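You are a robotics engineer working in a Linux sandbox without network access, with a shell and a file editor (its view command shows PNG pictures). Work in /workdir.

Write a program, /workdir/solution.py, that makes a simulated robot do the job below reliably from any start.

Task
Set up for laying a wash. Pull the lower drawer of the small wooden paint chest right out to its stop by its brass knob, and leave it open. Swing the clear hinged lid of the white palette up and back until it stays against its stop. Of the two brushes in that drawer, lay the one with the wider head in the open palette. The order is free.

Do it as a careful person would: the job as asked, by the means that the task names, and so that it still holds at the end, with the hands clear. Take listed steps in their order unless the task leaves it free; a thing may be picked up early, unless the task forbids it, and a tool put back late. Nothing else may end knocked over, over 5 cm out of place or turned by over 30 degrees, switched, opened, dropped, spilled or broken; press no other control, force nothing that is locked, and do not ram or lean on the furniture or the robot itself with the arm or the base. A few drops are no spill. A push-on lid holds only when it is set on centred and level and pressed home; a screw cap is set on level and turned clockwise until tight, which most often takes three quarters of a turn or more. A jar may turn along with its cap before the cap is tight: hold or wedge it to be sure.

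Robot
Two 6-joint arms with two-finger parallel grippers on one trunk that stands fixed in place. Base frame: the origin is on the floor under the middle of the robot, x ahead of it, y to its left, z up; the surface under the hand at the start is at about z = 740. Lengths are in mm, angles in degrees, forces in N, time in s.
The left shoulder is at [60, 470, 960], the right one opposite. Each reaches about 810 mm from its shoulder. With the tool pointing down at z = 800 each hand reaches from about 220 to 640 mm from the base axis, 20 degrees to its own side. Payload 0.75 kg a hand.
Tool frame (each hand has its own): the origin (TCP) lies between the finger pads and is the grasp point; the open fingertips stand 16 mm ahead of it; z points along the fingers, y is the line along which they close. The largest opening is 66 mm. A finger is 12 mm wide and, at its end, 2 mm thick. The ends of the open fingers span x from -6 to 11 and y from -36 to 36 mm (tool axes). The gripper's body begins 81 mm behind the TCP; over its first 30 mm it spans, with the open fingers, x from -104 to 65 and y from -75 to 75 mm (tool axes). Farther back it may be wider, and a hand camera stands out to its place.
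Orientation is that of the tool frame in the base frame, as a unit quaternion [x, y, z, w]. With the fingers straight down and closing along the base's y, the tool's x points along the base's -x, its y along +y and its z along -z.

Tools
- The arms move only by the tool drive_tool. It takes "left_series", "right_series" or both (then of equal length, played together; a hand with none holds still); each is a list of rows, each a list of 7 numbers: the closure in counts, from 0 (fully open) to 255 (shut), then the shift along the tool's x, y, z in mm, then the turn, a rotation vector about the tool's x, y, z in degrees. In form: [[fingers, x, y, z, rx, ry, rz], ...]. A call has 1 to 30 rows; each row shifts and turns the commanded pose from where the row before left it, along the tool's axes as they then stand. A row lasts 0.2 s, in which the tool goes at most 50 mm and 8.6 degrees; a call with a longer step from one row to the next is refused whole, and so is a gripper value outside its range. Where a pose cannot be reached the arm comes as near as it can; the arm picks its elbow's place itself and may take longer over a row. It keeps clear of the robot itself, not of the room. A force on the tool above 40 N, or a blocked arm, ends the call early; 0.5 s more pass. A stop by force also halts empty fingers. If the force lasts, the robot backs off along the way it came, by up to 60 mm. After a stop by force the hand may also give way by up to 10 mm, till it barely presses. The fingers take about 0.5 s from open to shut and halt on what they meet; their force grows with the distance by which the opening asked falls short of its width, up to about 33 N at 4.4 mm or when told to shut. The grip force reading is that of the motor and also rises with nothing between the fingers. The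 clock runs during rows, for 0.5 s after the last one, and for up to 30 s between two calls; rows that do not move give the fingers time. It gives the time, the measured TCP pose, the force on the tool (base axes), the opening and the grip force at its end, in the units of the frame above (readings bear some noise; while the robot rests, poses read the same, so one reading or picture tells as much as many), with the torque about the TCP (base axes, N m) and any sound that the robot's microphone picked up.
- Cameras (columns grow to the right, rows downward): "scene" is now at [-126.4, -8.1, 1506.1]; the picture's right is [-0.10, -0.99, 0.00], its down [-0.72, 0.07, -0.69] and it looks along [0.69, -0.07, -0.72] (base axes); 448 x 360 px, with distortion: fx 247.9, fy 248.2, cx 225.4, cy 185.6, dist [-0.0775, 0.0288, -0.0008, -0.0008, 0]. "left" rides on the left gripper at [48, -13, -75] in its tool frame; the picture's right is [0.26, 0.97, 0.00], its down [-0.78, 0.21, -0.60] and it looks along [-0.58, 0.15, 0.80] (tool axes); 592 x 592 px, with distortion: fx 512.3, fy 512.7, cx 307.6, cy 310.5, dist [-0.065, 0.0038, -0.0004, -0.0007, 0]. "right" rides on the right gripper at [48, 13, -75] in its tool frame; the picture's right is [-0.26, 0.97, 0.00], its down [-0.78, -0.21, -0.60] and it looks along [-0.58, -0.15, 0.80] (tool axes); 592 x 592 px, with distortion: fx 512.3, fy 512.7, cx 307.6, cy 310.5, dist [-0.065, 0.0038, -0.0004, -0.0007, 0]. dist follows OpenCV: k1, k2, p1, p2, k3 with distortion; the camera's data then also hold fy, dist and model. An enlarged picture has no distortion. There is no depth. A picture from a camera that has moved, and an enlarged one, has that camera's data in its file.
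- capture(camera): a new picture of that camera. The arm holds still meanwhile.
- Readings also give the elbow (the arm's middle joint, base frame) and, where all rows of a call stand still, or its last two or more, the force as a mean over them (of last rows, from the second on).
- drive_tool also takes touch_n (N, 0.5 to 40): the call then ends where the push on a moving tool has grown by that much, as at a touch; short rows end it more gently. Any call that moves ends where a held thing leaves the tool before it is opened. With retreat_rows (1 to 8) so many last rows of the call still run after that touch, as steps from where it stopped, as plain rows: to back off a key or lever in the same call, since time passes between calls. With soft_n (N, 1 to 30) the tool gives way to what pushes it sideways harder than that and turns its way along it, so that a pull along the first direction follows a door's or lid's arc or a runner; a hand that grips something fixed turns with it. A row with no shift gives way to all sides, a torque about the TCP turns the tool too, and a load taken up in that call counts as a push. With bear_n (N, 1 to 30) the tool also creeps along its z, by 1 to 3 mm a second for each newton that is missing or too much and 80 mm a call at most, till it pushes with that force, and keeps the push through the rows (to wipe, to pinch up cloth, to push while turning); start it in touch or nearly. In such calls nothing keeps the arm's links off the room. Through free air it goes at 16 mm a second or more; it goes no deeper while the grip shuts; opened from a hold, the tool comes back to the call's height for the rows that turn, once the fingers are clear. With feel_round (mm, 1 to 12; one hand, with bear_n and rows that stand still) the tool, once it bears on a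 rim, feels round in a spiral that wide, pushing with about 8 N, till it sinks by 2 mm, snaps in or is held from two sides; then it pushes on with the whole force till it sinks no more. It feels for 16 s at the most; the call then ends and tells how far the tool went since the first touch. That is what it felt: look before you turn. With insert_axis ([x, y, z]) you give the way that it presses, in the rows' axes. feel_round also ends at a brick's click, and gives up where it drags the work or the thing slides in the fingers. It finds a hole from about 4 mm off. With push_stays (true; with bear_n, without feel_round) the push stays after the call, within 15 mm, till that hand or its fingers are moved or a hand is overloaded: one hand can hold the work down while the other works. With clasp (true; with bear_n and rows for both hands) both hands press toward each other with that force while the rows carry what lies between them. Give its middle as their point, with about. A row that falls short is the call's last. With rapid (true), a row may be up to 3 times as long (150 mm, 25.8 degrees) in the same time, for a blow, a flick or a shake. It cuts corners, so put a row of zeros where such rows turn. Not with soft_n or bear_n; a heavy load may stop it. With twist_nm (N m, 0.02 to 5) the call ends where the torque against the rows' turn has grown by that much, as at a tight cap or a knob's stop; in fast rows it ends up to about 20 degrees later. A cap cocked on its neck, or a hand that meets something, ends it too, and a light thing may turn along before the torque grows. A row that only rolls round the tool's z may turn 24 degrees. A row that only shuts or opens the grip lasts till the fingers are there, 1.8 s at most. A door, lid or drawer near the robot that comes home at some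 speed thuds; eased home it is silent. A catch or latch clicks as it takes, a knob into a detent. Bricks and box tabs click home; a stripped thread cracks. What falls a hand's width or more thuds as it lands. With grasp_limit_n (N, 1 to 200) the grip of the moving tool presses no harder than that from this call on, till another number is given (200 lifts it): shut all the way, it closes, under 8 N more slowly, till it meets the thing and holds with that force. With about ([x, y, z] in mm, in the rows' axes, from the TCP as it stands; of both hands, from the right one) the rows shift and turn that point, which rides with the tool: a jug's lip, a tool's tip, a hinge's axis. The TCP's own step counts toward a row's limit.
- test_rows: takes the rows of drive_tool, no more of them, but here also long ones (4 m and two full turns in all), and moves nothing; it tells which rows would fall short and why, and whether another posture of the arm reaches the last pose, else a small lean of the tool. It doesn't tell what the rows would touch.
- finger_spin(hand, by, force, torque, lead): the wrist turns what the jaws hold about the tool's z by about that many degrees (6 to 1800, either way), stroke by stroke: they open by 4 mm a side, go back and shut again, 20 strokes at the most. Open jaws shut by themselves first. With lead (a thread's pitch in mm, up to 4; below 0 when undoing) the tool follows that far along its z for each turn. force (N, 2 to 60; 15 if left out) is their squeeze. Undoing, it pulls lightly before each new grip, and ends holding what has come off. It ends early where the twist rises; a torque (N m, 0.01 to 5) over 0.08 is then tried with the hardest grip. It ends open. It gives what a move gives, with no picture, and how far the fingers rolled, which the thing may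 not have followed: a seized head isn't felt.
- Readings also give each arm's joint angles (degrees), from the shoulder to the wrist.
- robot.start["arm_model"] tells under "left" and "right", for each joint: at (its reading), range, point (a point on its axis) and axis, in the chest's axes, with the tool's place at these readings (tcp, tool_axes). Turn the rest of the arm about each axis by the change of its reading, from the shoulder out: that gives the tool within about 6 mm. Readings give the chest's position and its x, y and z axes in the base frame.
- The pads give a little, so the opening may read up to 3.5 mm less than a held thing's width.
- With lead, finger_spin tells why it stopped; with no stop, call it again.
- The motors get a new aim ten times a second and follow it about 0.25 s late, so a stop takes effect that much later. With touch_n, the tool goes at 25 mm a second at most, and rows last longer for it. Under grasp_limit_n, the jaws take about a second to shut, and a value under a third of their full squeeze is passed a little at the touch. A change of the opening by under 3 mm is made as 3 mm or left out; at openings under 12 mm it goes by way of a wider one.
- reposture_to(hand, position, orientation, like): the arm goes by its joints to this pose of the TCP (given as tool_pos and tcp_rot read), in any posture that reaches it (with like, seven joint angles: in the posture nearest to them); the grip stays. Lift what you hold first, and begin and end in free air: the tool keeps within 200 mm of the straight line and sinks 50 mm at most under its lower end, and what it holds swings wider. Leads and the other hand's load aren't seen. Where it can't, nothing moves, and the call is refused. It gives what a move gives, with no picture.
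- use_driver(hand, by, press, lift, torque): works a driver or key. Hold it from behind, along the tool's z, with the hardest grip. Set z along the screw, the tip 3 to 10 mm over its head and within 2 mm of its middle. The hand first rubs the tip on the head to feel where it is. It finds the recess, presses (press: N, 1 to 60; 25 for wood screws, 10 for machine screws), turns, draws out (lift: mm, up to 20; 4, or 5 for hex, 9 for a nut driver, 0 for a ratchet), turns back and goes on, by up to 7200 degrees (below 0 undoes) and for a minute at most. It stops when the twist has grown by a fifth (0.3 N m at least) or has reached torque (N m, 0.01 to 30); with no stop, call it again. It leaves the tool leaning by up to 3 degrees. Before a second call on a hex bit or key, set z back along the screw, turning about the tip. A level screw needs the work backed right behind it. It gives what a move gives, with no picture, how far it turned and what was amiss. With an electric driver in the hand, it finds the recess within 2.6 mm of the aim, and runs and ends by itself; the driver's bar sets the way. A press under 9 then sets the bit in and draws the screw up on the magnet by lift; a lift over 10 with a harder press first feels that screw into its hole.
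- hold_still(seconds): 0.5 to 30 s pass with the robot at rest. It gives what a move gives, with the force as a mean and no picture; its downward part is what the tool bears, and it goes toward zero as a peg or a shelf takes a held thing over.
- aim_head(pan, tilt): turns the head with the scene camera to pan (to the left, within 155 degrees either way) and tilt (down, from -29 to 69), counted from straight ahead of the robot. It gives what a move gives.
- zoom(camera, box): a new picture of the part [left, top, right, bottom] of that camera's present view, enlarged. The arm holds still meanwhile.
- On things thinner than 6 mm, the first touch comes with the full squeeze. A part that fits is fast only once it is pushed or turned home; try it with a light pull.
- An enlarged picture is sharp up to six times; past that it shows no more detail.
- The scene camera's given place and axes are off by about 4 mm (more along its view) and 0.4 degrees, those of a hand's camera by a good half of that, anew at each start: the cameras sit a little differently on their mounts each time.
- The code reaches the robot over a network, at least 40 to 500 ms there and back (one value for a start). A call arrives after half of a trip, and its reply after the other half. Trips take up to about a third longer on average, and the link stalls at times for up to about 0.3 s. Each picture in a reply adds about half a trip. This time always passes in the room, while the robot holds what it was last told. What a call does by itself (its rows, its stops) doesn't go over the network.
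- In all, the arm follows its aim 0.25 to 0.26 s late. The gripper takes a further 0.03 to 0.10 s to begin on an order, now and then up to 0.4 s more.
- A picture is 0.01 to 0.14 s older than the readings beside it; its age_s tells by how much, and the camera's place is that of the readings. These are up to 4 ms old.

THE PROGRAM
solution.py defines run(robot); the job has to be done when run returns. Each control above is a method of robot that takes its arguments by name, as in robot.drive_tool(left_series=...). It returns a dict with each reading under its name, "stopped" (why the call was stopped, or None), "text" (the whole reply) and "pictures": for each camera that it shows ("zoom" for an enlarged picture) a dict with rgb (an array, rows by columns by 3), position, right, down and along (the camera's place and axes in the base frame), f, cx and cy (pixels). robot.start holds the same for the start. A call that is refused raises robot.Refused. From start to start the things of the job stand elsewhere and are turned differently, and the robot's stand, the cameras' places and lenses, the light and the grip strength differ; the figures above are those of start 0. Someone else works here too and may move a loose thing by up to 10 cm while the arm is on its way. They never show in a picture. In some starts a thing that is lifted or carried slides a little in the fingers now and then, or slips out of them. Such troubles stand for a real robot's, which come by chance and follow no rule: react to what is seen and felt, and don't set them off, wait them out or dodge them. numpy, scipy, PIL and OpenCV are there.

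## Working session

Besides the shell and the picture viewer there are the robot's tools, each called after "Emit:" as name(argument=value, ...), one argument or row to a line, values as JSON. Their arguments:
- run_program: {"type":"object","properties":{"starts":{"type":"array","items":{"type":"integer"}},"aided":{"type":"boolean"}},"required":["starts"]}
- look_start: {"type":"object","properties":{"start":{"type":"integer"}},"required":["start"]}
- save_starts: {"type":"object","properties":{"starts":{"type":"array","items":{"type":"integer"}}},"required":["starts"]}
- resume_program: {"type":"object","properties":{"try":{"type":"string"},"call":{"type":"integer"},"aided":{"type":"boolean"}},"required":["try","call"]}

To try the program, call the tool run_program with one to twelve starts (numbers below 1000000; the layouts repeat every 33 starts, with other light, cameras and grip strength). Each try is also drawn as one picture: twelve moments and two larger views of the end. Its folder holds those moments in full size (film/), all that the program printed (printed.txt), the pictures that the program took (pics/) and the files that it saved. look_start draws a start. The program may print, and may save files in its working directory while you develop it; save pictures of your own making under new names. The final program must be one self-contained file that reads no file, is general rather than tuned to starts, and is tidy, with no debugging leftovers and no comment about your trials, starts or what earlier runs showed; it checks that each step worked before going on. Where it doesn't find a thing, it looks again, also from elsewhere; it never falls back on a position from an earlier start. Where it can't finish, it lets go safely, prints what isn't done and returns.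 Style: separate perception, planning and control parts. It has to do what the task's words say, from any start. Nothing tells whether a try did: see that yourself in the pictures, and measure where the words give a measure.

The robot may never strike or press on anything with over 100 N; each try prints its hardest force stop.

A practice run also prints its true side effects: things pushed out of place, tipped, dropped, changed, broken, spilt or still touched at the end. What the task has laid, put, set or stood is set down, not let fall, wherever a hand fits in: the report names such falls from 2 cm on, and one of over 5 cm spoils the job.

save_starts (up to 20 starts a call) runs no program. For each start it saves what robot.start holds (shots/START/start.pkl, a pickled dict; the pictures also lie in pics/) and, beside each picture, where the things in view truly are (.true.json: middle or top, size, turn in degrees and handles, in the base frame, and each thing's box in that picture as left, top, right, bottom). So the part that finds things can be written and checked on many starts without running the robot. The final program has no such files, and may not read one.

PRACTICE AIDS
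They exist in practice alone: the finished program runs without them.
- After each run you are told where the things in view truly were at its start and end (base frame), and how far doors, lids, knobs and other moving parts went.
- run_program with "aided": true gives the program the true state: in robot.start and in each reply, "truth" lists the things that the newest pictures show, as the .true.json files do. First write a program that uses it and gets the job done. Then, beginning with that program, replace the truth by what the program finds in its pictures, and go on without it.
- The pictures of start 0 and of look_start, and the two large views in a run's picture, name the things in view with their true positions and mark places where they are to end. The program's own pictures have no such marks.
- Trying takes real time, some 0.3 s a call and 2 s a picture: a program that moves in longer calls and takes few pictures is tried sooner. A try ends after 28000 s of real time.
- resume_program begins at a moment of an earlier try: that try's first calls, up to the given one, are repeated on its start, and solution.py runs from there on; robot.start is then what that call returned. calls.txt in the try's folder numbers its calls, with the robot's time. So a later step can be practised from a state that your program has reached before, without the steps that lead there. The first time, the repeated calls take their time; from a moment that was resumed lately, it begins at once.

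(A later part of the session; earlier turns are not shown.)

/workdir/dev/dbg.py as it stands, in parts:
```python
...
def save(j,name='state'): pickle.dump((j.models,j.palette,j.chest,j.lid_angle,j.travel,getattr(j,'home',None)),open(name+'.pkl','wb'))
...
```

Emit:
run_program(
  starts=[162,163,164,165,166,167,168,169,170,171,172,173],
)

```text
start 162: the program ran to its end; ended at 700 s after 262 calls; force stops 0; side effects: none; picture: runs/080_start162/film.png
truly, at the start (base frame, mm): lower paint drawer middle [784.0, -241.0, 769.0], slid to 0.0 (shut 0.0, open 155.0); palette lid middle [411.0, 72.0, 784.0], turned to -0.0 degrees (shut 0.0, open 109.0); palette middle [408.0, 72.0, 756.0], turned 3.0 degrees
truly, at the end (base frame, mm): lower paint drawer middle [628.0, -255.0, 769.0], slid to 154.3 (shut 0.0, open 155.0); palette lid middle [231.0, 21.0, 853.0], turned to 109.0 degrees (shut 0.0, open 109.0); wide wash brush middle [407.0, 62.0, 750.0], turned -74.0 degrees; palette middle [404.0, 72.0, 756.0], turned 16.0 degrees
truly, parts that move: lower paint drawer slides from 0 (shut) to 155 (open) mm: 0 at the start, 0 to 155 on the way, 154.3 at the end; palette lid turns from 0 (shut) to 109 (open) degrees: -0 at the start, -0 to 109 on the way, 109 at the end; upper paint drawer slides from 0 (shut) to 155 (open) mm: 0 at the start, 0 to 0 on the way, 0 at the end
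Trouble: stopped in row 13 (right hand): the held thing left the tool; the commanded pose is now the measured one
Done.

start 163: the program ran to its end; ended at 737 s after 273 calls; force stops 0; side effects: none; picture: runs/080_start163/film.png
truly, at the start (base frame, mm): lower paint drawer middle [834.0, -241.0, 769.0], slid to 0.0 (shut 0.0, open 155.0); palette lid middle [556.0, 156.0, 784.0], turned to -0.0 degrees (shut 0.0, open 109.0); palette middle [555.0, 159.0, 756.0], turned -62.0 degrees
truly, at the end (base frame, mm): lower paint drawer middle [679.0, -254.0, 769.0], slid to 154.4 (shut 0.0, open 155.0); palette lid middle [473.0, 323.0, 853.0], turned to 109.0 degrees (shut 0.0, open 109.0); wide wash brush middle [534.0, 149.0, 750.0], turned -2.0 degrees; palette middle [554.0, 162.0, 756.0], turned -63.0 degrees
truly, parts that move: lower paint drawer slides from 0 (shut) to 155 (open) mm: 0 at the start, 0 to 155 on the way, 154.4 at the end; palette lid turns from 0 (shut) to 109 (open) degrees: -0 at the start, -0 to 109 on the way, 109 at the end; upper paint drawer slides from 0 (shut) to 155 (open) mm: 0 at the start, 0 to 0 on the way, 0 at the end
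Trouble: stopped in row 7 (right hand): the held thing left the tool; the commanded pose is now the measured one
Done.

start 164: the program ran to its end; ended at 1058 s after 326 calls; force stops 0; side effects: none; picture: runs/080_start164/film.png
truly, at the start (base frame, mm): lower paint drawer middle [784.0, -191.0, 769.0], slid to 0.0 (shut 0.0, open 155.0); palette lid middle [444.0, 141.0, 784.0], turned to -0.0 degrees (shut 0.0, open 109.0); palette middle [444.0, 138.0, 756.0], turned 83.0 degrees
truly, at the end (base frame, mm): lower paint drawer middle [629.0, -205.0, 769.0], slid to 154.3 (shut 0.0, open 155.0); palette lid middle [483.0, -22.0, 853.0], turned to 109.0 degrees (shut 0.0, open 109.0); wide wash brush middle [453.0, 158.0, 750.0], turned 168.0 degrees; palette middle [433.0, 152.0, 756.0], turned 106.0 degrees
truly, parts that move: lower paint drawer slides from 0 (shut) to 155 (open) mm: 0 at the start, 0 to 155 on the way, 154.3 at the end; palette lid turns from 0 (shut) to 109 (open) degrees: -0 at the start, -0 to 109 on the way, 109 at the end; upper paint drawer slides from 0 (shut) to 155 (open) mm: 0 at the start, 0 to 0 on the way, 0 at the end
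Done.

start 165: the program ran to its end; ended at 832 s after 354 calls; force stops 0; side effects: none; picture: runs/080_start165/film.png
truly, at the start (base frame, mm): lower paint drawer middle [834.0, -291.0, 769.0], slid to 0.0 (shut 0.0, open 155.0); palette lid middle [444.0, -77.0, 784.0], turned to -0.0 degrees (shut 0.0, open 109.0); palette middle [447.0, -77.0, 756.0], turned 175.0 degrees
truly, at the end (base frame, mm): lower paint drawer middle [675.0, -306.0, 769.0], slid to 155.0 (shut 0.0, open 155.0); palette lid middle [568.0, -136.0, 853.0], turned to 109.0 degrees (shut 0.0, open 109.0); wide wash brush middle [657.0, -307.0, 762.0], turned -85.0 degrees; palette middle [406.0, -58.0, 756.0], turned 154.0 degrees
truly, parts that move: lower paint drawer slides from 0 (shut) to 155 (open) mm: 0 at the start, 0 to 155 on the way, 155 at the end; palette lid turns from 0 (shut) to 109 (open) degrees: -0 at the start, -0 to 109 on the way, 109 at the end; upper paint drawer slides from 0 (shut) to 155 (open) mm: 0 at the start, 0 to 0 on the way, 0 at the end
Trouble: the next move is out of reach
Trouble: the next move is out of reach
Trouble: the next move is out of reach
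Trouble: the next move is out of reach
Trouble: the next move is out of reach
Trouble: the next move is out of reach
Trouble: the next move is out of reach
Trouble: the next move is out of reach
Trouble: the next move is out of reach
Trouble: the next move is out of reach
Trouble: the next move is out of reach
Trouble: the next move is out of reach
Trouble: the next move is out of reach
Trouble: the next move is out of reach
Trouble: the next move is out of reach
Trouble: the next move is out of reach
Trouble: the next move is out of reach
Trouble: the next move is out of reach
Trouble: the next move is out of reach
Trouble: the next move is out of reach
Not done: the drawer is not pulled out; the wide brush is not in the palette

start 166: the program ran to its end; ended at 765 s after 259 calls; force stops 0; side effects: palette was pushed out of place; picture: runs/080_start166/film.png
truly, at the start (base frame, mm): lower paint drawer middle [735.0, -290.0, 769.0], slid to 0.0 (shut 0.0, open 155.0); palette lid middle [421.0, 101.0, 784.0], turned to -0.0 degrees (shut 0.0, open 109.0); palette middle [419.0, 103.0, 756.0], turned -55.0 degrees
truly, at the end (base frame, mm): lower paint drawer middle [577.0, -305.0, 769.0], slid to 154.6 (shut 0.0, open 155.0); palette lid middle [309.0, 122.0, 853.0], turned to 109.0 degrees (shut 0.0, open 109.0); wide wash brush middle [423.0, 21.0, 750.0], turned 43.0 degrees; palette middle [448.0, 8.0, 756.0], turned -39.0 degrees
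truly, parts that move: lower paint drawer slides from 0 (shut) to 155 (open) mm: 0 at the start, 0 to 155 on the way, 154.6 at the end; palette lid turns from 0 (shut) to 109 (open) degrees: -0 at the start, -0 to 109 on the way, 109 at the end; upper paint drawer slides from 0 (shut) to 155 (open) mm: 0 at the start, 0 to 0 on the way, 0 at the end
Trouble: the left arm finds no free way
Done.

start 167: the program ran to its end; ended at 672 s after 264 calls; force stops 0; side effects: none; picture: runs/080_start167/film.png
truly, at the start (base frame, mm): lower paint drawer middle [784.0, -241.0, 769.0], slid to 0.0 (shut 0.0, open 155.0); palette lid middle [386.0, 110.0, 784.0], turned to -0.0 degrees (shut 0.0, open 109.0); palette middle [389.0, 111.0, 756.0], turned -172.0 degrees
truly, at the end (base frame, mm): lower paint drawer middle [627.0, -257.0, 769.0], slid to 154.9 (shut 0.0, open 155.0); palette lid middle [557.0, 174.0, 853.0], turned to 109.0 degrees (shut 0.0, open 109.0); wide wash brush middle [384.0, 134.0, 750.0], turned -98.0 degrees; palette middle [389.0, 110.0, 756.0], turned -159.0 degrees
truly, parts that move: lower paint drawer slides from 0 (shut) to 155 (open) mm: 0 at the start, 0 to 155 on the way, 154.9 at the end; palette lid turns from 0 (shut) to 109 (open) degrees: -0 at the start, -0 to 109 on the way, 109 at the end; upper paint drawer slides from 0 (shut) to 155 (open) mm: 0 at the start, 0 to 0 on the way, 0 at the end
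Done.

start 168: the program ran to its end; ended at 922 s after 299 calls; force stops 0; side effects: none; picture: runs/080_start168/film.png
truly, at the start (base frame, mm): lower paint drawer middle [734.0, -241.0, 769.0], slid to 0.0 (shut 0.0, open 155.0); palette lid middle [391.0, 177.0, 784.0], turned to -0.0 degrees (shut 0.0, open 109.0); palette middle [392.0, 180.0, 756.0], turned -113.0 degrees
truly, at the end (base frame, mm): lower paint drawer middle [578.0, -255.0, 769.0], slid to 154.6 (shut 0.0, open 155.0); palette lid middle [499.0, 335.0, 853.0], turned to 109.0 degrees (shut 0.0, open 109.0); wide wash brush middle [388.0, 198.0, 750.0], turned 148.0 degrees; palette middle [398.0, 186.0, 756.0], turned -124.0 degrees
truly, parts that move: lower paint drawer slides from 0 (shut) to 155 (open) mm: 0 at the start, 0 to 155 on the way, 154.6 at the end; palette lid turns from 0 (shut) to 109 (open) degrees: -0 at the start, -0 to 109 on the way, 109 at the end; upper paint drawer slides from 0 (shut) to 155 (open) mm: 0 at the start, 0 to 0 on the way, 0 at the end; easel frame turns from 0 (shut) to 7 (open) degrees: 0 at the start, 0 to 0 on the way, 0 at the end
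Done.

start 169: the program ran to its end; ended at 806 s after 261 calls; force stops 0; side effects: none; picture: runs/080_start169/film.png
truly, at the start (base frame, mm): lower paint drawer middle [784.0, -291.0, 769.0], slid to 0.0 (shut 0.0, open 155.0); palette lid middle [336.0, 19.0, 784.0], turned to -0.0 degrees (shut 0.0, open 109.0); palette middle [339.0, 19.0, 756.0], turned -178.0 degrees
truly, at the end (base frame, mm): lower paint drawer middle [628.0, -305.0, 769.0], slid to 153.8 (shut 0.0, open 155.0); palette lid middle [534.0, 93.0, 853.0], turned to 109.0 degrees (shut 0.0, open 109.0); wide wash brush middle [359.0, 40.0, 751.0], turned -36.0 degrees; palette middle [369.0, 21.0, 756.0], turned -156.0 degrees
truly, parts that move: lower paint drawer slides from 0 (shut) to 155 (open) mm: 0 at the start, 0 to 155 on the way, 153.8 at the end; palette lid turns from 0 (shut) to 109 (open) degrees: -0 at the start, -0 to 109 on the way, 109 at the end; upper paint drawer slides from 0 (shut) to 155 (open) mm: 0 at the start, 0 to 0 on the way, 0 at the end
Done.

start 170: the program ran to its end; ended at 835 s after 300 calls; force stops 0; side effects: none; picture: runs/080_start170/film.png
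truly, at the start (base frame, mm): lower paint drawer middle [684.0, -241.0, 769.0], slid to 0.0 (shut 0.0, open 155.0); palette lid middle [397.0, 212.0, 784.0], turned to -0.0 degrees (shut 0.0, open 109.0); palette middle [396.0, 215.0, 756.0], turned -65.0 degrees
truly, at the end (base frame, mm): lower paint drawer middle [530.0, -255.0, 769.0], slid to 152.2 (shut 0.0, open 155.0); palette lid middle [363.0, 383.0, 853.0], turned to 109.0 degrees (shut 0.0, open 109.0); wide wash brush middle [380.0, 197.0, 750.0], turned 160.0 degrees; palette middle [397.0, 206.0, 756.0], turned -79.0 degrees; pencil middle [590.0, 640.0, 744.0], turned -172.0 degrees
truly, parts that move: lower paint drawer slides from 0 (shut) to 155 (open) mm: 0 at the start, 0 to 155 on the way, 152.2 at the end; palette lid turns from 0 (shut) to 109 (open) degrees: -0 at the start, -0 to 109 on the way, 109 at the end; upper paint drawer slides from 0 (shut) to 155 (open) mm: 0 at the start, 0 to 0 on the way, 0 at the end
Done.

start 171: the program ran to its end; ended at 385 s after 262 calls; force stops 0; side effects: lower drawer was not taken as far as it goes; picture: runs/080_start171/film.png
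truly, at the start (base frame, mm): lower paint drawer middle [796.0, 385.0, 769.0], slid to 0.0 (shut 0.0, open 155.0); palette lid middle [290.0, 368.0, 784.0], turned to -0.0 degrees (shut 0.0, open 109.0); palette middle [291.0, 366.0, 756.0], turned 107.0 degrees
truly, at the end (base frame, mm): lower paint drawer middle [796.0, 385.0, 769.0], slid to 0.0 (shut 0.0, open 155.0); palette lid middle [291.0, 370.0, 784.0], turned to -0.0 degrees (shut 0.0, open 109.0); palette middle [292.0, 367.0, 756.0], turned 107.0 degrees
truly, parts that move: lower paint drawer slides from 0 (shut) to 155 (open) mm: 0 at the start, 0 to 0 on the way, 0 at the end; palette lid turns from 0 (shut) to 109 (open) degrees: -0 at the start, -0 to -0 on the way, -0 at the end; upper paint drawer slides from 0 (shut) to 155 (open) mm: 0 at the start, 0 to 0 on the way, 0 at the end
Trouble: the next move is out of reach
Trouble: the next move is out of reach
Trouble: the next move is out of reach
Trouble: the next move is out of reach
Trouble: the next move is out of reach
Trouble: the next move is out of reach
Trouble: the next move is out of reach
Trouble: the next move is out of reach
Trouble: the next move is out of reach
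Trouble: the next move is out of reach
Trouble: the next move is out of reach
Trouble: the next move is out of reach
Trouble: the next move is out of reach
Trouble: the next move is out of reach
Trouble: the next move is out of reach
Trouble: the next move is out of reach
Trouble: the next move is out of reach
Trouble: the next move is out of reach
Trouble: the next move is out of reach
Trouble: the next move is out of reach
Not done: the lid is not open; the drawer is not pulled out; the wide brush is not in the palette

start 172: the program ran to its end; ended at 1014 s after 302 calls; force stops 0; side effects: none; picture: runs/080_start172/film.png
truly, at the start (base frame, mm): lower paint drawer middle [784.0, -191.0, 769.0], slid to 0.0 (shut 0.0, open 155.0); palette lid middle [405.0, 184.0, 784.0], turned to -0.0 degrees (shut 0.0, open 109.0); palette middle [405.0, 181.0, 756.0], turned 90.0 degrees
truly, at the end (base frame, mm): lower paint drawer middle [627.0, -206.0, 769.0], slid to 153.6 (shut 0.0, open 155.0); palette lid middle [339.0, 35.0, 853.0], turned to 109.0 degrees (shut 0.0, open 109.0); wide wash brush middle [428.0, 188.0, 752.0], turned 143.0 degrees; palette middle [412.0, 199.0, 756.0], turned 66.0 degrees
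truly, parts that move: lower paint drawer slides from 0 (shut) to 155 (open) mm: 0 at the start, 0 to 155 on the way, 153.6 at the end; palette lid turns from 0 (shut) to 109 (open) degrees: -0 at the start, -0 to 109 on the way, 109 at the end; upper paint drawer slides from 0 (shut) to 155 (open) mm: 0 at the start, 0 to 0 on the way, 0 at the end
Done.

start 173: the program ran to its end; ended at 292 s after 89 calls; force stops 0; side effects: lower drawer was not taken as far as it goes; picture: runs/080_start173/film.png
truly, at the start (base frame, mm): lower paint drawer middle [734.0, -191.0, 769.0], slid to 0.0 (shut 0.0, open 155.0); palette lid middle [462.0, -12.0, 784.0], turned to -0.0 degrees (shut 0.0, open 109.0); palette middle [465.0, -11.0, 756.0], turned -174.0 degrees
truly, at the end (base frame, mm): lower paint drawer middle [734.0, -191.0, 769.0], slid to 0.0 (shut 0.0, open 155.0); palette lid middle [462.0, -12.0, 784.0], turned to -0.0 degrees (shut 0.0, open 109.0); palette middle [465.0, -11.0, 756.0], turned -174.0 degrees
truly, parts that move: lower paint drawer slides from 0 (shut) to 155 (open) mm: 0 at the start, 0 to 0 on the way, 0 at the end; palette lid turns from 0 (shut) to 109 (open) degrees: -0 at the start, -0 to -0 on the way, -0 at the end; upper paint drawer slides from 0 (shut) to 155 (open) mm: 0 at the start, 0 to 0 on the way, 0 at the end
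Trouble: the palette has no room to stand open beside the open drawer within 5 cm of its place
Not done: the lid is not open; the drawer is not pulled out; the wide brush is not in the palette
```

```bash
cd /workdir; ls runs/080_start165 runs/080_start165/pics | head -30; sed -n 1,400p runs/080_start166/calls.txt | cut -c1-150 | sed -n 60,200p
```

```text
runs/080_start165:
calls.txt
film
film.png
pics
printed.txt
solution.py

runs/080_start165/pics:
000_left.json
000_left.png
000_right.json
000_right.png
000_scene.json
000_scene.png
007_scene.json
007_scene.png
008_zoom.json
008_zoom.png
009_scene.json
009_scene.png
010_zoom.json
010_zoom.png
011_zoom.json
011_zoom.png
012_zoom.json
012_zoom.png
013_zoom.json
013_zoom.png
014_scene.json
60 186.8 s drive_tool
61 187.1 s capture
62 192.8 s drive_tool
63 198.1 s drive_tool
64 204.3 s drive_tool
65 204.7 s capture
66 209.4 s drive_tool
67 213.9 s drive_tool
68 219.7 s drive_tool
69 220.1 s capture
70 225.0 s drive_tool
71 230.5 s drive_tool
72 231.0 s capture
73 237.3 s drive_tool
74 244.2 s drive_tool
75 244.6 s capture
76 249.9 s drive_tool
77 255.9 s drive_tool
78 256.3 s zoom
79 258.2 s zoom
80 258.9 s zoom
81 259.5 s capture
82 260.8 s zoom
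83 261.8 s zoom
84 262.4 s zoom
85 270.2 s drive_tool
86 276.4 s drive_tool
87 280.7 s drive_tool
88 285.9 s drive_tool
89 286.3 s zoom
90 291.5 s drive_tool
91 294.1 s drive_tool
92 296.6 s drive_tool
93 299.1 s drive_tool
94 299.5 s zoom
95 304.7 s drive_tool
96 305.9 s drive_tool
97 308.8 s drive_tool
98 312.3 s drive_tool
99 316.7 s drive_tool
100 322.8 s drive_tool
101 328.6 s drive_tool
102 332.0 s drive_tool
103 332.4 s zoom
104 335.4 s drive_tool
105 339.2 s drive_tool
106 344.2 s drive_tool
107 348.4 s drive_tool
108 353.2 s drive_tool
109 358.4 s drive_tool
110 364.3 s drive_tool
111 364.8 s zoom
112 365.5 s zoom
113 366.2 s capture
114 367.4 s zoom
115 368.4 s zoom
116 368.9 s zoom
117 374.9 s drive_tool
118 379.9 s drive_tool
119 384.4 s drive_tool
120 389.7 s drive_tool
121 390.1 s zoom
122 395.0 s drive_tool
123 397.5 s drive_tool
124 400.2 s drive_tool
125 402.7 s drive_tool
126 403.1 s zoom
127 409.2 s drive_tool
128 410.3 s drive_tool
129 413.2 s drive_tool
130 417.3 s drive_tool
131 422.3 s drive_tool
132 425.1 s drive_tool
133 429.8 s drive_tool
134 434.0 s drive_tool
135 438.3 s drive_tool
136 443.5 s drive_tool
137 448.2 s drive_tool
138 453.8 s drive_tool
139 454.2 s zoom
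140 454.9 s zoom
141 455.5 s capture
142 456.8 s zoom
143 457.8 s zoom
144 458.3 s zoom
145 460.7 s zoom
146 465.4 s drive_tool
147 470.5 s drive_tool
148 470.9 s zoom
149 475.7 s drive_tool
150 478.2 s drive_tool
151 478.5 s zoom
152 482.5 s drive_tool
153 485.2 s drive_tool
154 488.5 s drive_tool
155 488.9 s zoom
156 493.7 s drive_tool
157 498.6 s drive_tool
158 499.0 s zoom
159 503.9 s drive_tool
160 508.8 s drive_tool
161 509.4 s zoom
162 518.2 s drive_tool
163 524.1 s drive_tool
164 528.6 s drive_tool
165 533.9 s drive_tool
166 534.3 s zoom
167 535.0 s zoom
168 535.6 s zoom
169 536.1 s capture
170 537.4 s zoom
171 538.5 s zoom
172 539.1 s zoom
173 541.0 s drive_tool
174 544.0 s drive_tool
175 548.9 s drive_tool
176 554.4 s drive_tool
177 557.3 s drive_tool
178 559.8 s drive_tool
179 562.3 s drive_tool
180 564.8 s drive_tool
181 565.2 s capture
182 565.8 s zoom
183 569.9 s drive_tool
184 574.2 s drive_tool
185 576.8 s drive_tool
186 579.3 s drive_tool
187 581.8 s drive_tool
188 583.5 s drive_tool
189 587.4 s drive_tool
190 587.9 s zoom
191 592.9 s drive_tool
192 593.3 s zoom
193 598.2 s drive_tool
194 598.6 s zoom
195 603.1 s drive_tool
196 603.6 s zoom
197 606.3 s drive_tool
198 606.7 s zoom
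199 609.5 s drive_tool
200 609.9 s zoom
```

View /workdir/runs/080_start166/film.png

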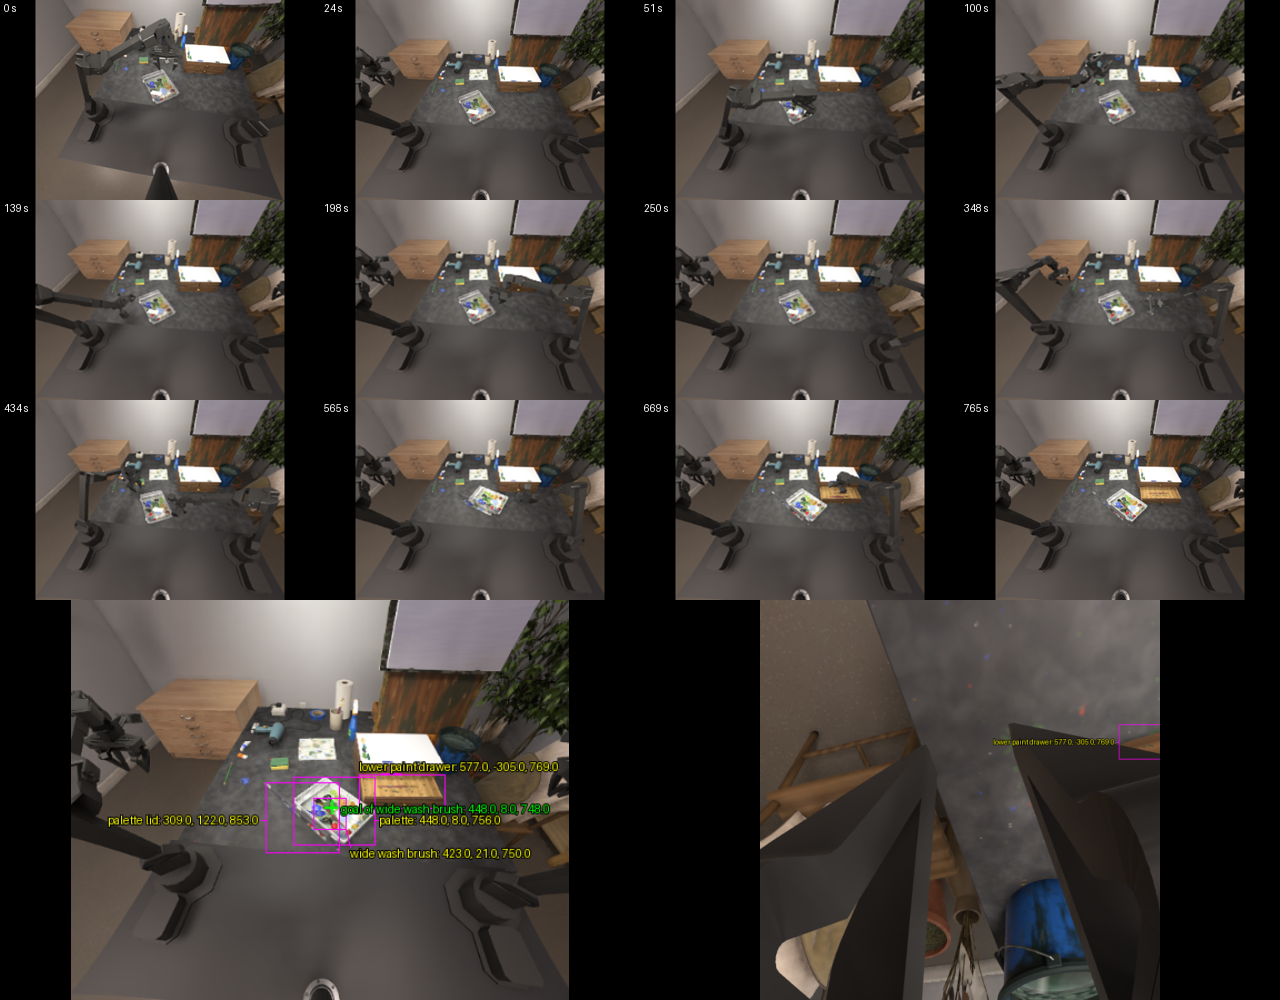

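View /workdir/runs/080_start165/film.png

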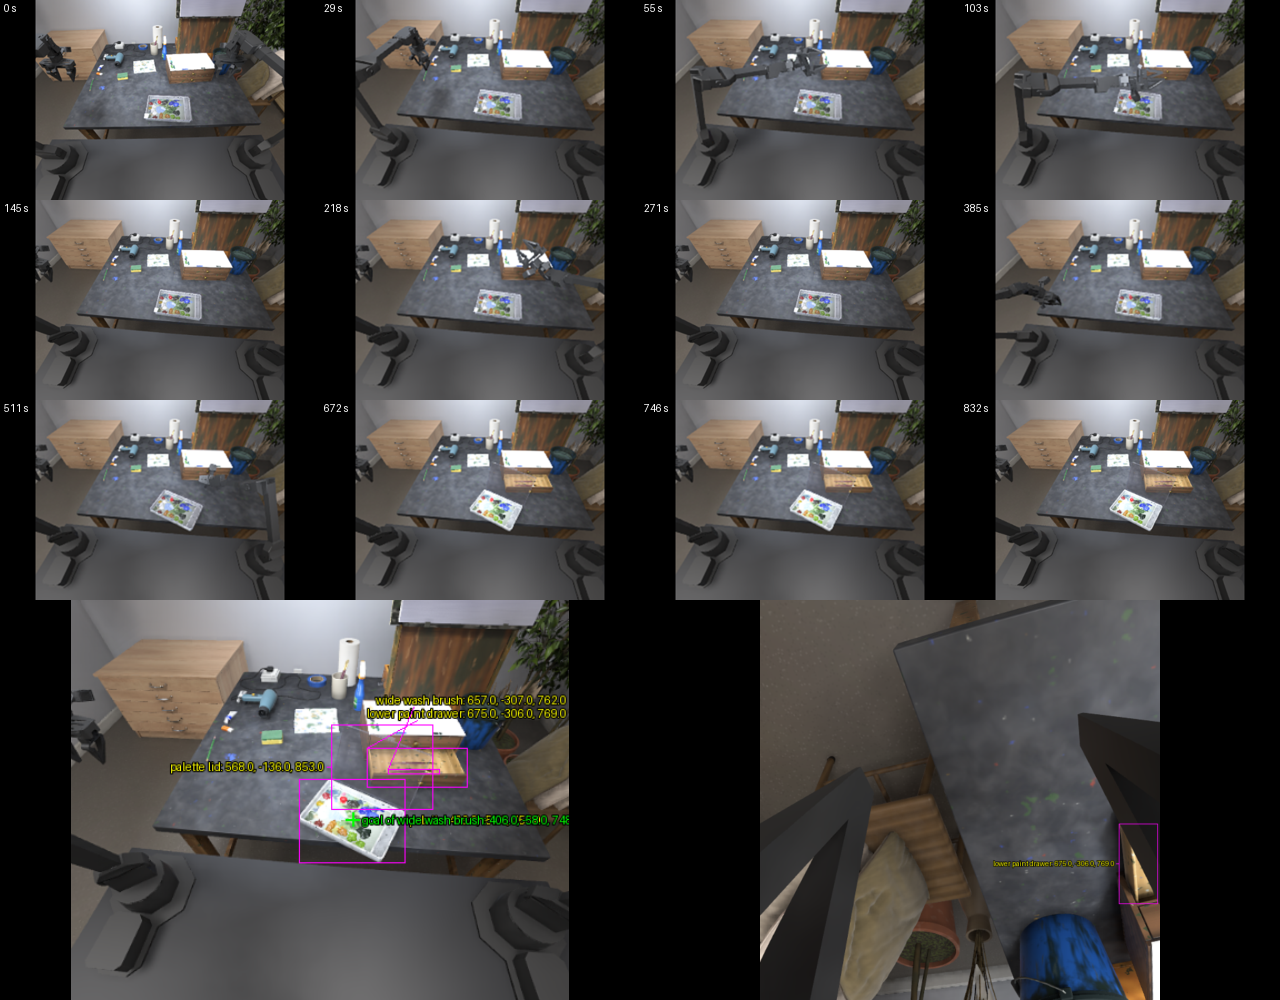

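```bash
cd /workdir && cat > mont.py <<'P'
import sys,glob
from PIL import Image,ImageDraw
run=sys.argv[1];fs=[f for n in sys.argv[2:] for f in glob.glob('runs/%s/pics/%03d_*.png'%(run,int(n)))]
c=4 if len(fs)>6 else 3;w,h=448,360
W=Image.new('RGB',(c*w,h*((len(fs)+c-1)//c)))
for i,f in enumerate(fs):
    im=Image.open(f).convert('RGB');im.thumbnail((w,h));ImageDraw.Draw(im).text((4,4),f.split('/')[-1],fill='yellow');W.paste(im,((i%c)*w,(i//c)*h))
W.save('/tmp/m.png')
P
ls runs/080_start166/pics | grep png | tr '\n' ' '; echo; ls runs/080_start165/pics | grep png | tr '\n' ' '; grep -n "zoom\|capture" runs/080_start165/calls.txt | sed -n 40,80p | awk '{print $1,$2,$4}' | tr '\n' ';'
```

```text
000_left.png 000_right.png 000_scene.png 008_scene.png 009_zoom.png 010_scene.png 011_zoom.png 012_zoom.png 013_zoom.png 014_zoom.png 015_scene.png 016_zoom.png 017_zoom.png 018_zoom.png 022_left.png 029_left.png 038_left.png 044_left.png 054_left.png 061_left.png 065_zoom.png 066_zoom.png 067_zoom.png 068_scene.png 069_zoom.png 070_zoom.png 071_zoom.png 075_right.png 082_right.png 087_right.png 092_right.png 096_right.png 100_right.png 104_zoom.png 105_zoom.png 106_zoom.png 107_scene.png 108_zoom.png 109_zoom.png 110_zoom.png 116_zoom.png 122_zoom.png 133_zoom.png 142_zoom.png 143_zoom.png 144_scene.png 145_zoom.png 146_zoom.png 147_zoom.png 153_zoom.png 158_zoom.png 173_zoom.png 174_zoom.png 175_scene.png 176_zoom.png 177_zoom.png 178_zoom.png 179_zoom.png 182_zoom.png 185_zoom.png 190_zoom.png 193_zoom.png 197_zoom.png 202_zoom.png 203_zoom.png 204_zoom.png 206_scene.png 207_zoom.png 208_zoom.png 209_zoom.png 219_right.png 220_zoom.png 228_zoom.png 230_zoom.png 233_zoom.png 235_zoom.png 237_zoom.png 239_zoom.png 251_zoom.png 252_zoom.png 253_zoom.png 254_zoom.png 255_zoom.png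 256_zoom.png 265_right.png 279_zoom.png 294_zoom.png 295_zoom.png 296_zoom.png 297_zoom.png 298_zoom.png 299_zoom.png 300_zoom.png 
000_left.png 000_right.png 000_scene.png 007_scene.png 008_zoom.png 009_scene.png 010_zoom.png 011_zoom.png 012_zoom.png 013_zoom.png 014_scene.png 015_zoom.png 016_zoom.png 017_zoom.png 022_left.png 027_left.png 035_left.png 045_left.png 052_left.png 057_left.png 061_zoom.png 062_zoom.png 064_zoom.png 065_scene.png 066_zoom.png 067_zoom.png 068_zoom.png 072_right.png 077_right.png 083_right.png 088_right.png 096_right.png 101_right.png 105_zoom.png 106_zoom.png 107_zoom.png 108_scene.png 109_zoom.png 110_zoom.png 111_zoom.png 118_zoom.png 124_zoom.png 136_zoom.png 148_zoom.png 149_zoom.png 150_scene.png 151_zoom.png 152_zoom.png 153_zoom.png 159_zoom.png 164_zoom.png 180_zoom.png 181_zoom.png 182_scene.png 183_zoom.png 184_zoom.png 185_zoom.png 196_right.png 197_zoom.png 203_zoom.png 207_zoom.png 209_zoom.png 211_zoom.png 213_zoom.png 215_zoom.png 222_zoom.png 223_zoom.png 224_zoom.png 225_zoom.png 226_zoom.png 230_zoom.png 234_zoom.png 238_zoom.png 241_zoom.png 249_zoom.png 250_zoom.png 251_zoom.png 252_zoom.png 253_zoom.png 256_zoom.png 257_zoom.png 258_zoom.png 259_zoom.png 260_zoom.png 264_zoom.png 265_zoom.png 266_zoom.png 267_zoom.png 268_zoom.png 271_zoom.png 272_zoom.png 273_zoom.png 274_zoom.png 275_zoom.png 278_zoom.png 279_zoom.png 280_zoom.png 281_zoom.png 282_zoom.png 285_zoom.png 286_zoom.png 287_zoom.png 288_zoom.png 289_zoom.png 292_zoom.png 294_zoom.png 295_zoom.png 296_zoom.png 297_zoom.png 300_zoom.png 301_zoom.png 302_zoom.png 303_zoom.png 304_zoom.png 307_zoom.png 308_zoom.png 309_zoom.png 310_zoom.png 311_zoom.png 314_zoom.png 315_zoom.png 316_zoom.png 317_zoom.png 318_zoom.png 321_zoom.png 322_zoom.png 323_zoom.png 324_zoom.png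 325_zoom.png 329_zoom.png 330_zoom.png 331_zoom.png 332_zoom.png 333_zoom.png 336_zoom.png 337_zoom.png 338_zoom.png 339_zoom.png 340_zoom.png 343_zoom.png 344_zoom.png 345_zoom.png 346_zoom.png 347_zoom.png 350_zoom.png 351_zoom.png 352_zoom.png 353_zoom.png 354_zoom.png 357_zoom.png 358_zoom.png 359_zoom.png 360_zoom.png 361_zoom.png 365_zoom.png 366_zoom.png 367_zoom.png 368_zoom.png 369_zoom.png 372_zoom.png 373_zoom.png 374_zoom.png 375_zoom.png 376_zoom.png 379_zoom.png 380_zoom.png 381_zoom.png 382_zoom.png 383_zoom.png 386_zoom.png 387_zoom.png 388_zoom.png 389_zoom.png 390_zoom.png 393_zoom.png 394_zoom.png 395_zoom.png 396_zoom.png 397_zoom.png 105:105 349.0 zoom;115:115 385.6 zoom;116:116 386.4 zoom;117:117 387.1 capture;118:118 388.3 zoom;119:119 389.4 zoom;120:120 389.9 zoom;125:125 411.7 zoom;130:130 424.1 zoom;144:144 481.7 zoom;145:145 482.5 zoom;146:146 483.1 capture;147:147 484.4 zoom;148:148 485.5 zoom;149:149 486.1 zoom;159:159 516.5 capture;160:160 517.1 zoom;166:166 536.8 zoom;169:169 544.8 zoom;171:171 551.1 zoom;173:173 556.6 zoom;175:175 559.9 zoom;177:177 563.2 zoom;183:183 583.7 zoom;184:184 584.5 zoom;185:185 585.0 zoom;186:186 585.7 zoom;187:187 587.0 zoom;191:191 598.6 zoom;194:194 607.6 zoom;198:198 619.4 zoom;201:201 627.8 zoom;208:208 658.9 zoom;209:209 659.7 zoom;210:210 660.3 zoom;211:211 660.8 zoom;212:212 661.4 zoom;215:215 667.0 zoom;216:216 667.8 zoom;217:217 668.5 zoom;218:218 669.0 zoom;
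```

```bash
cd /workdir && python3 mont.py 080_start166 173 182 185 190 193 197 202 203 && cp /tmp/m.png /tmp/m166.png && python3 mont.py 080_start165 185 225 252 253 259 260
```

```text
(no output)
```

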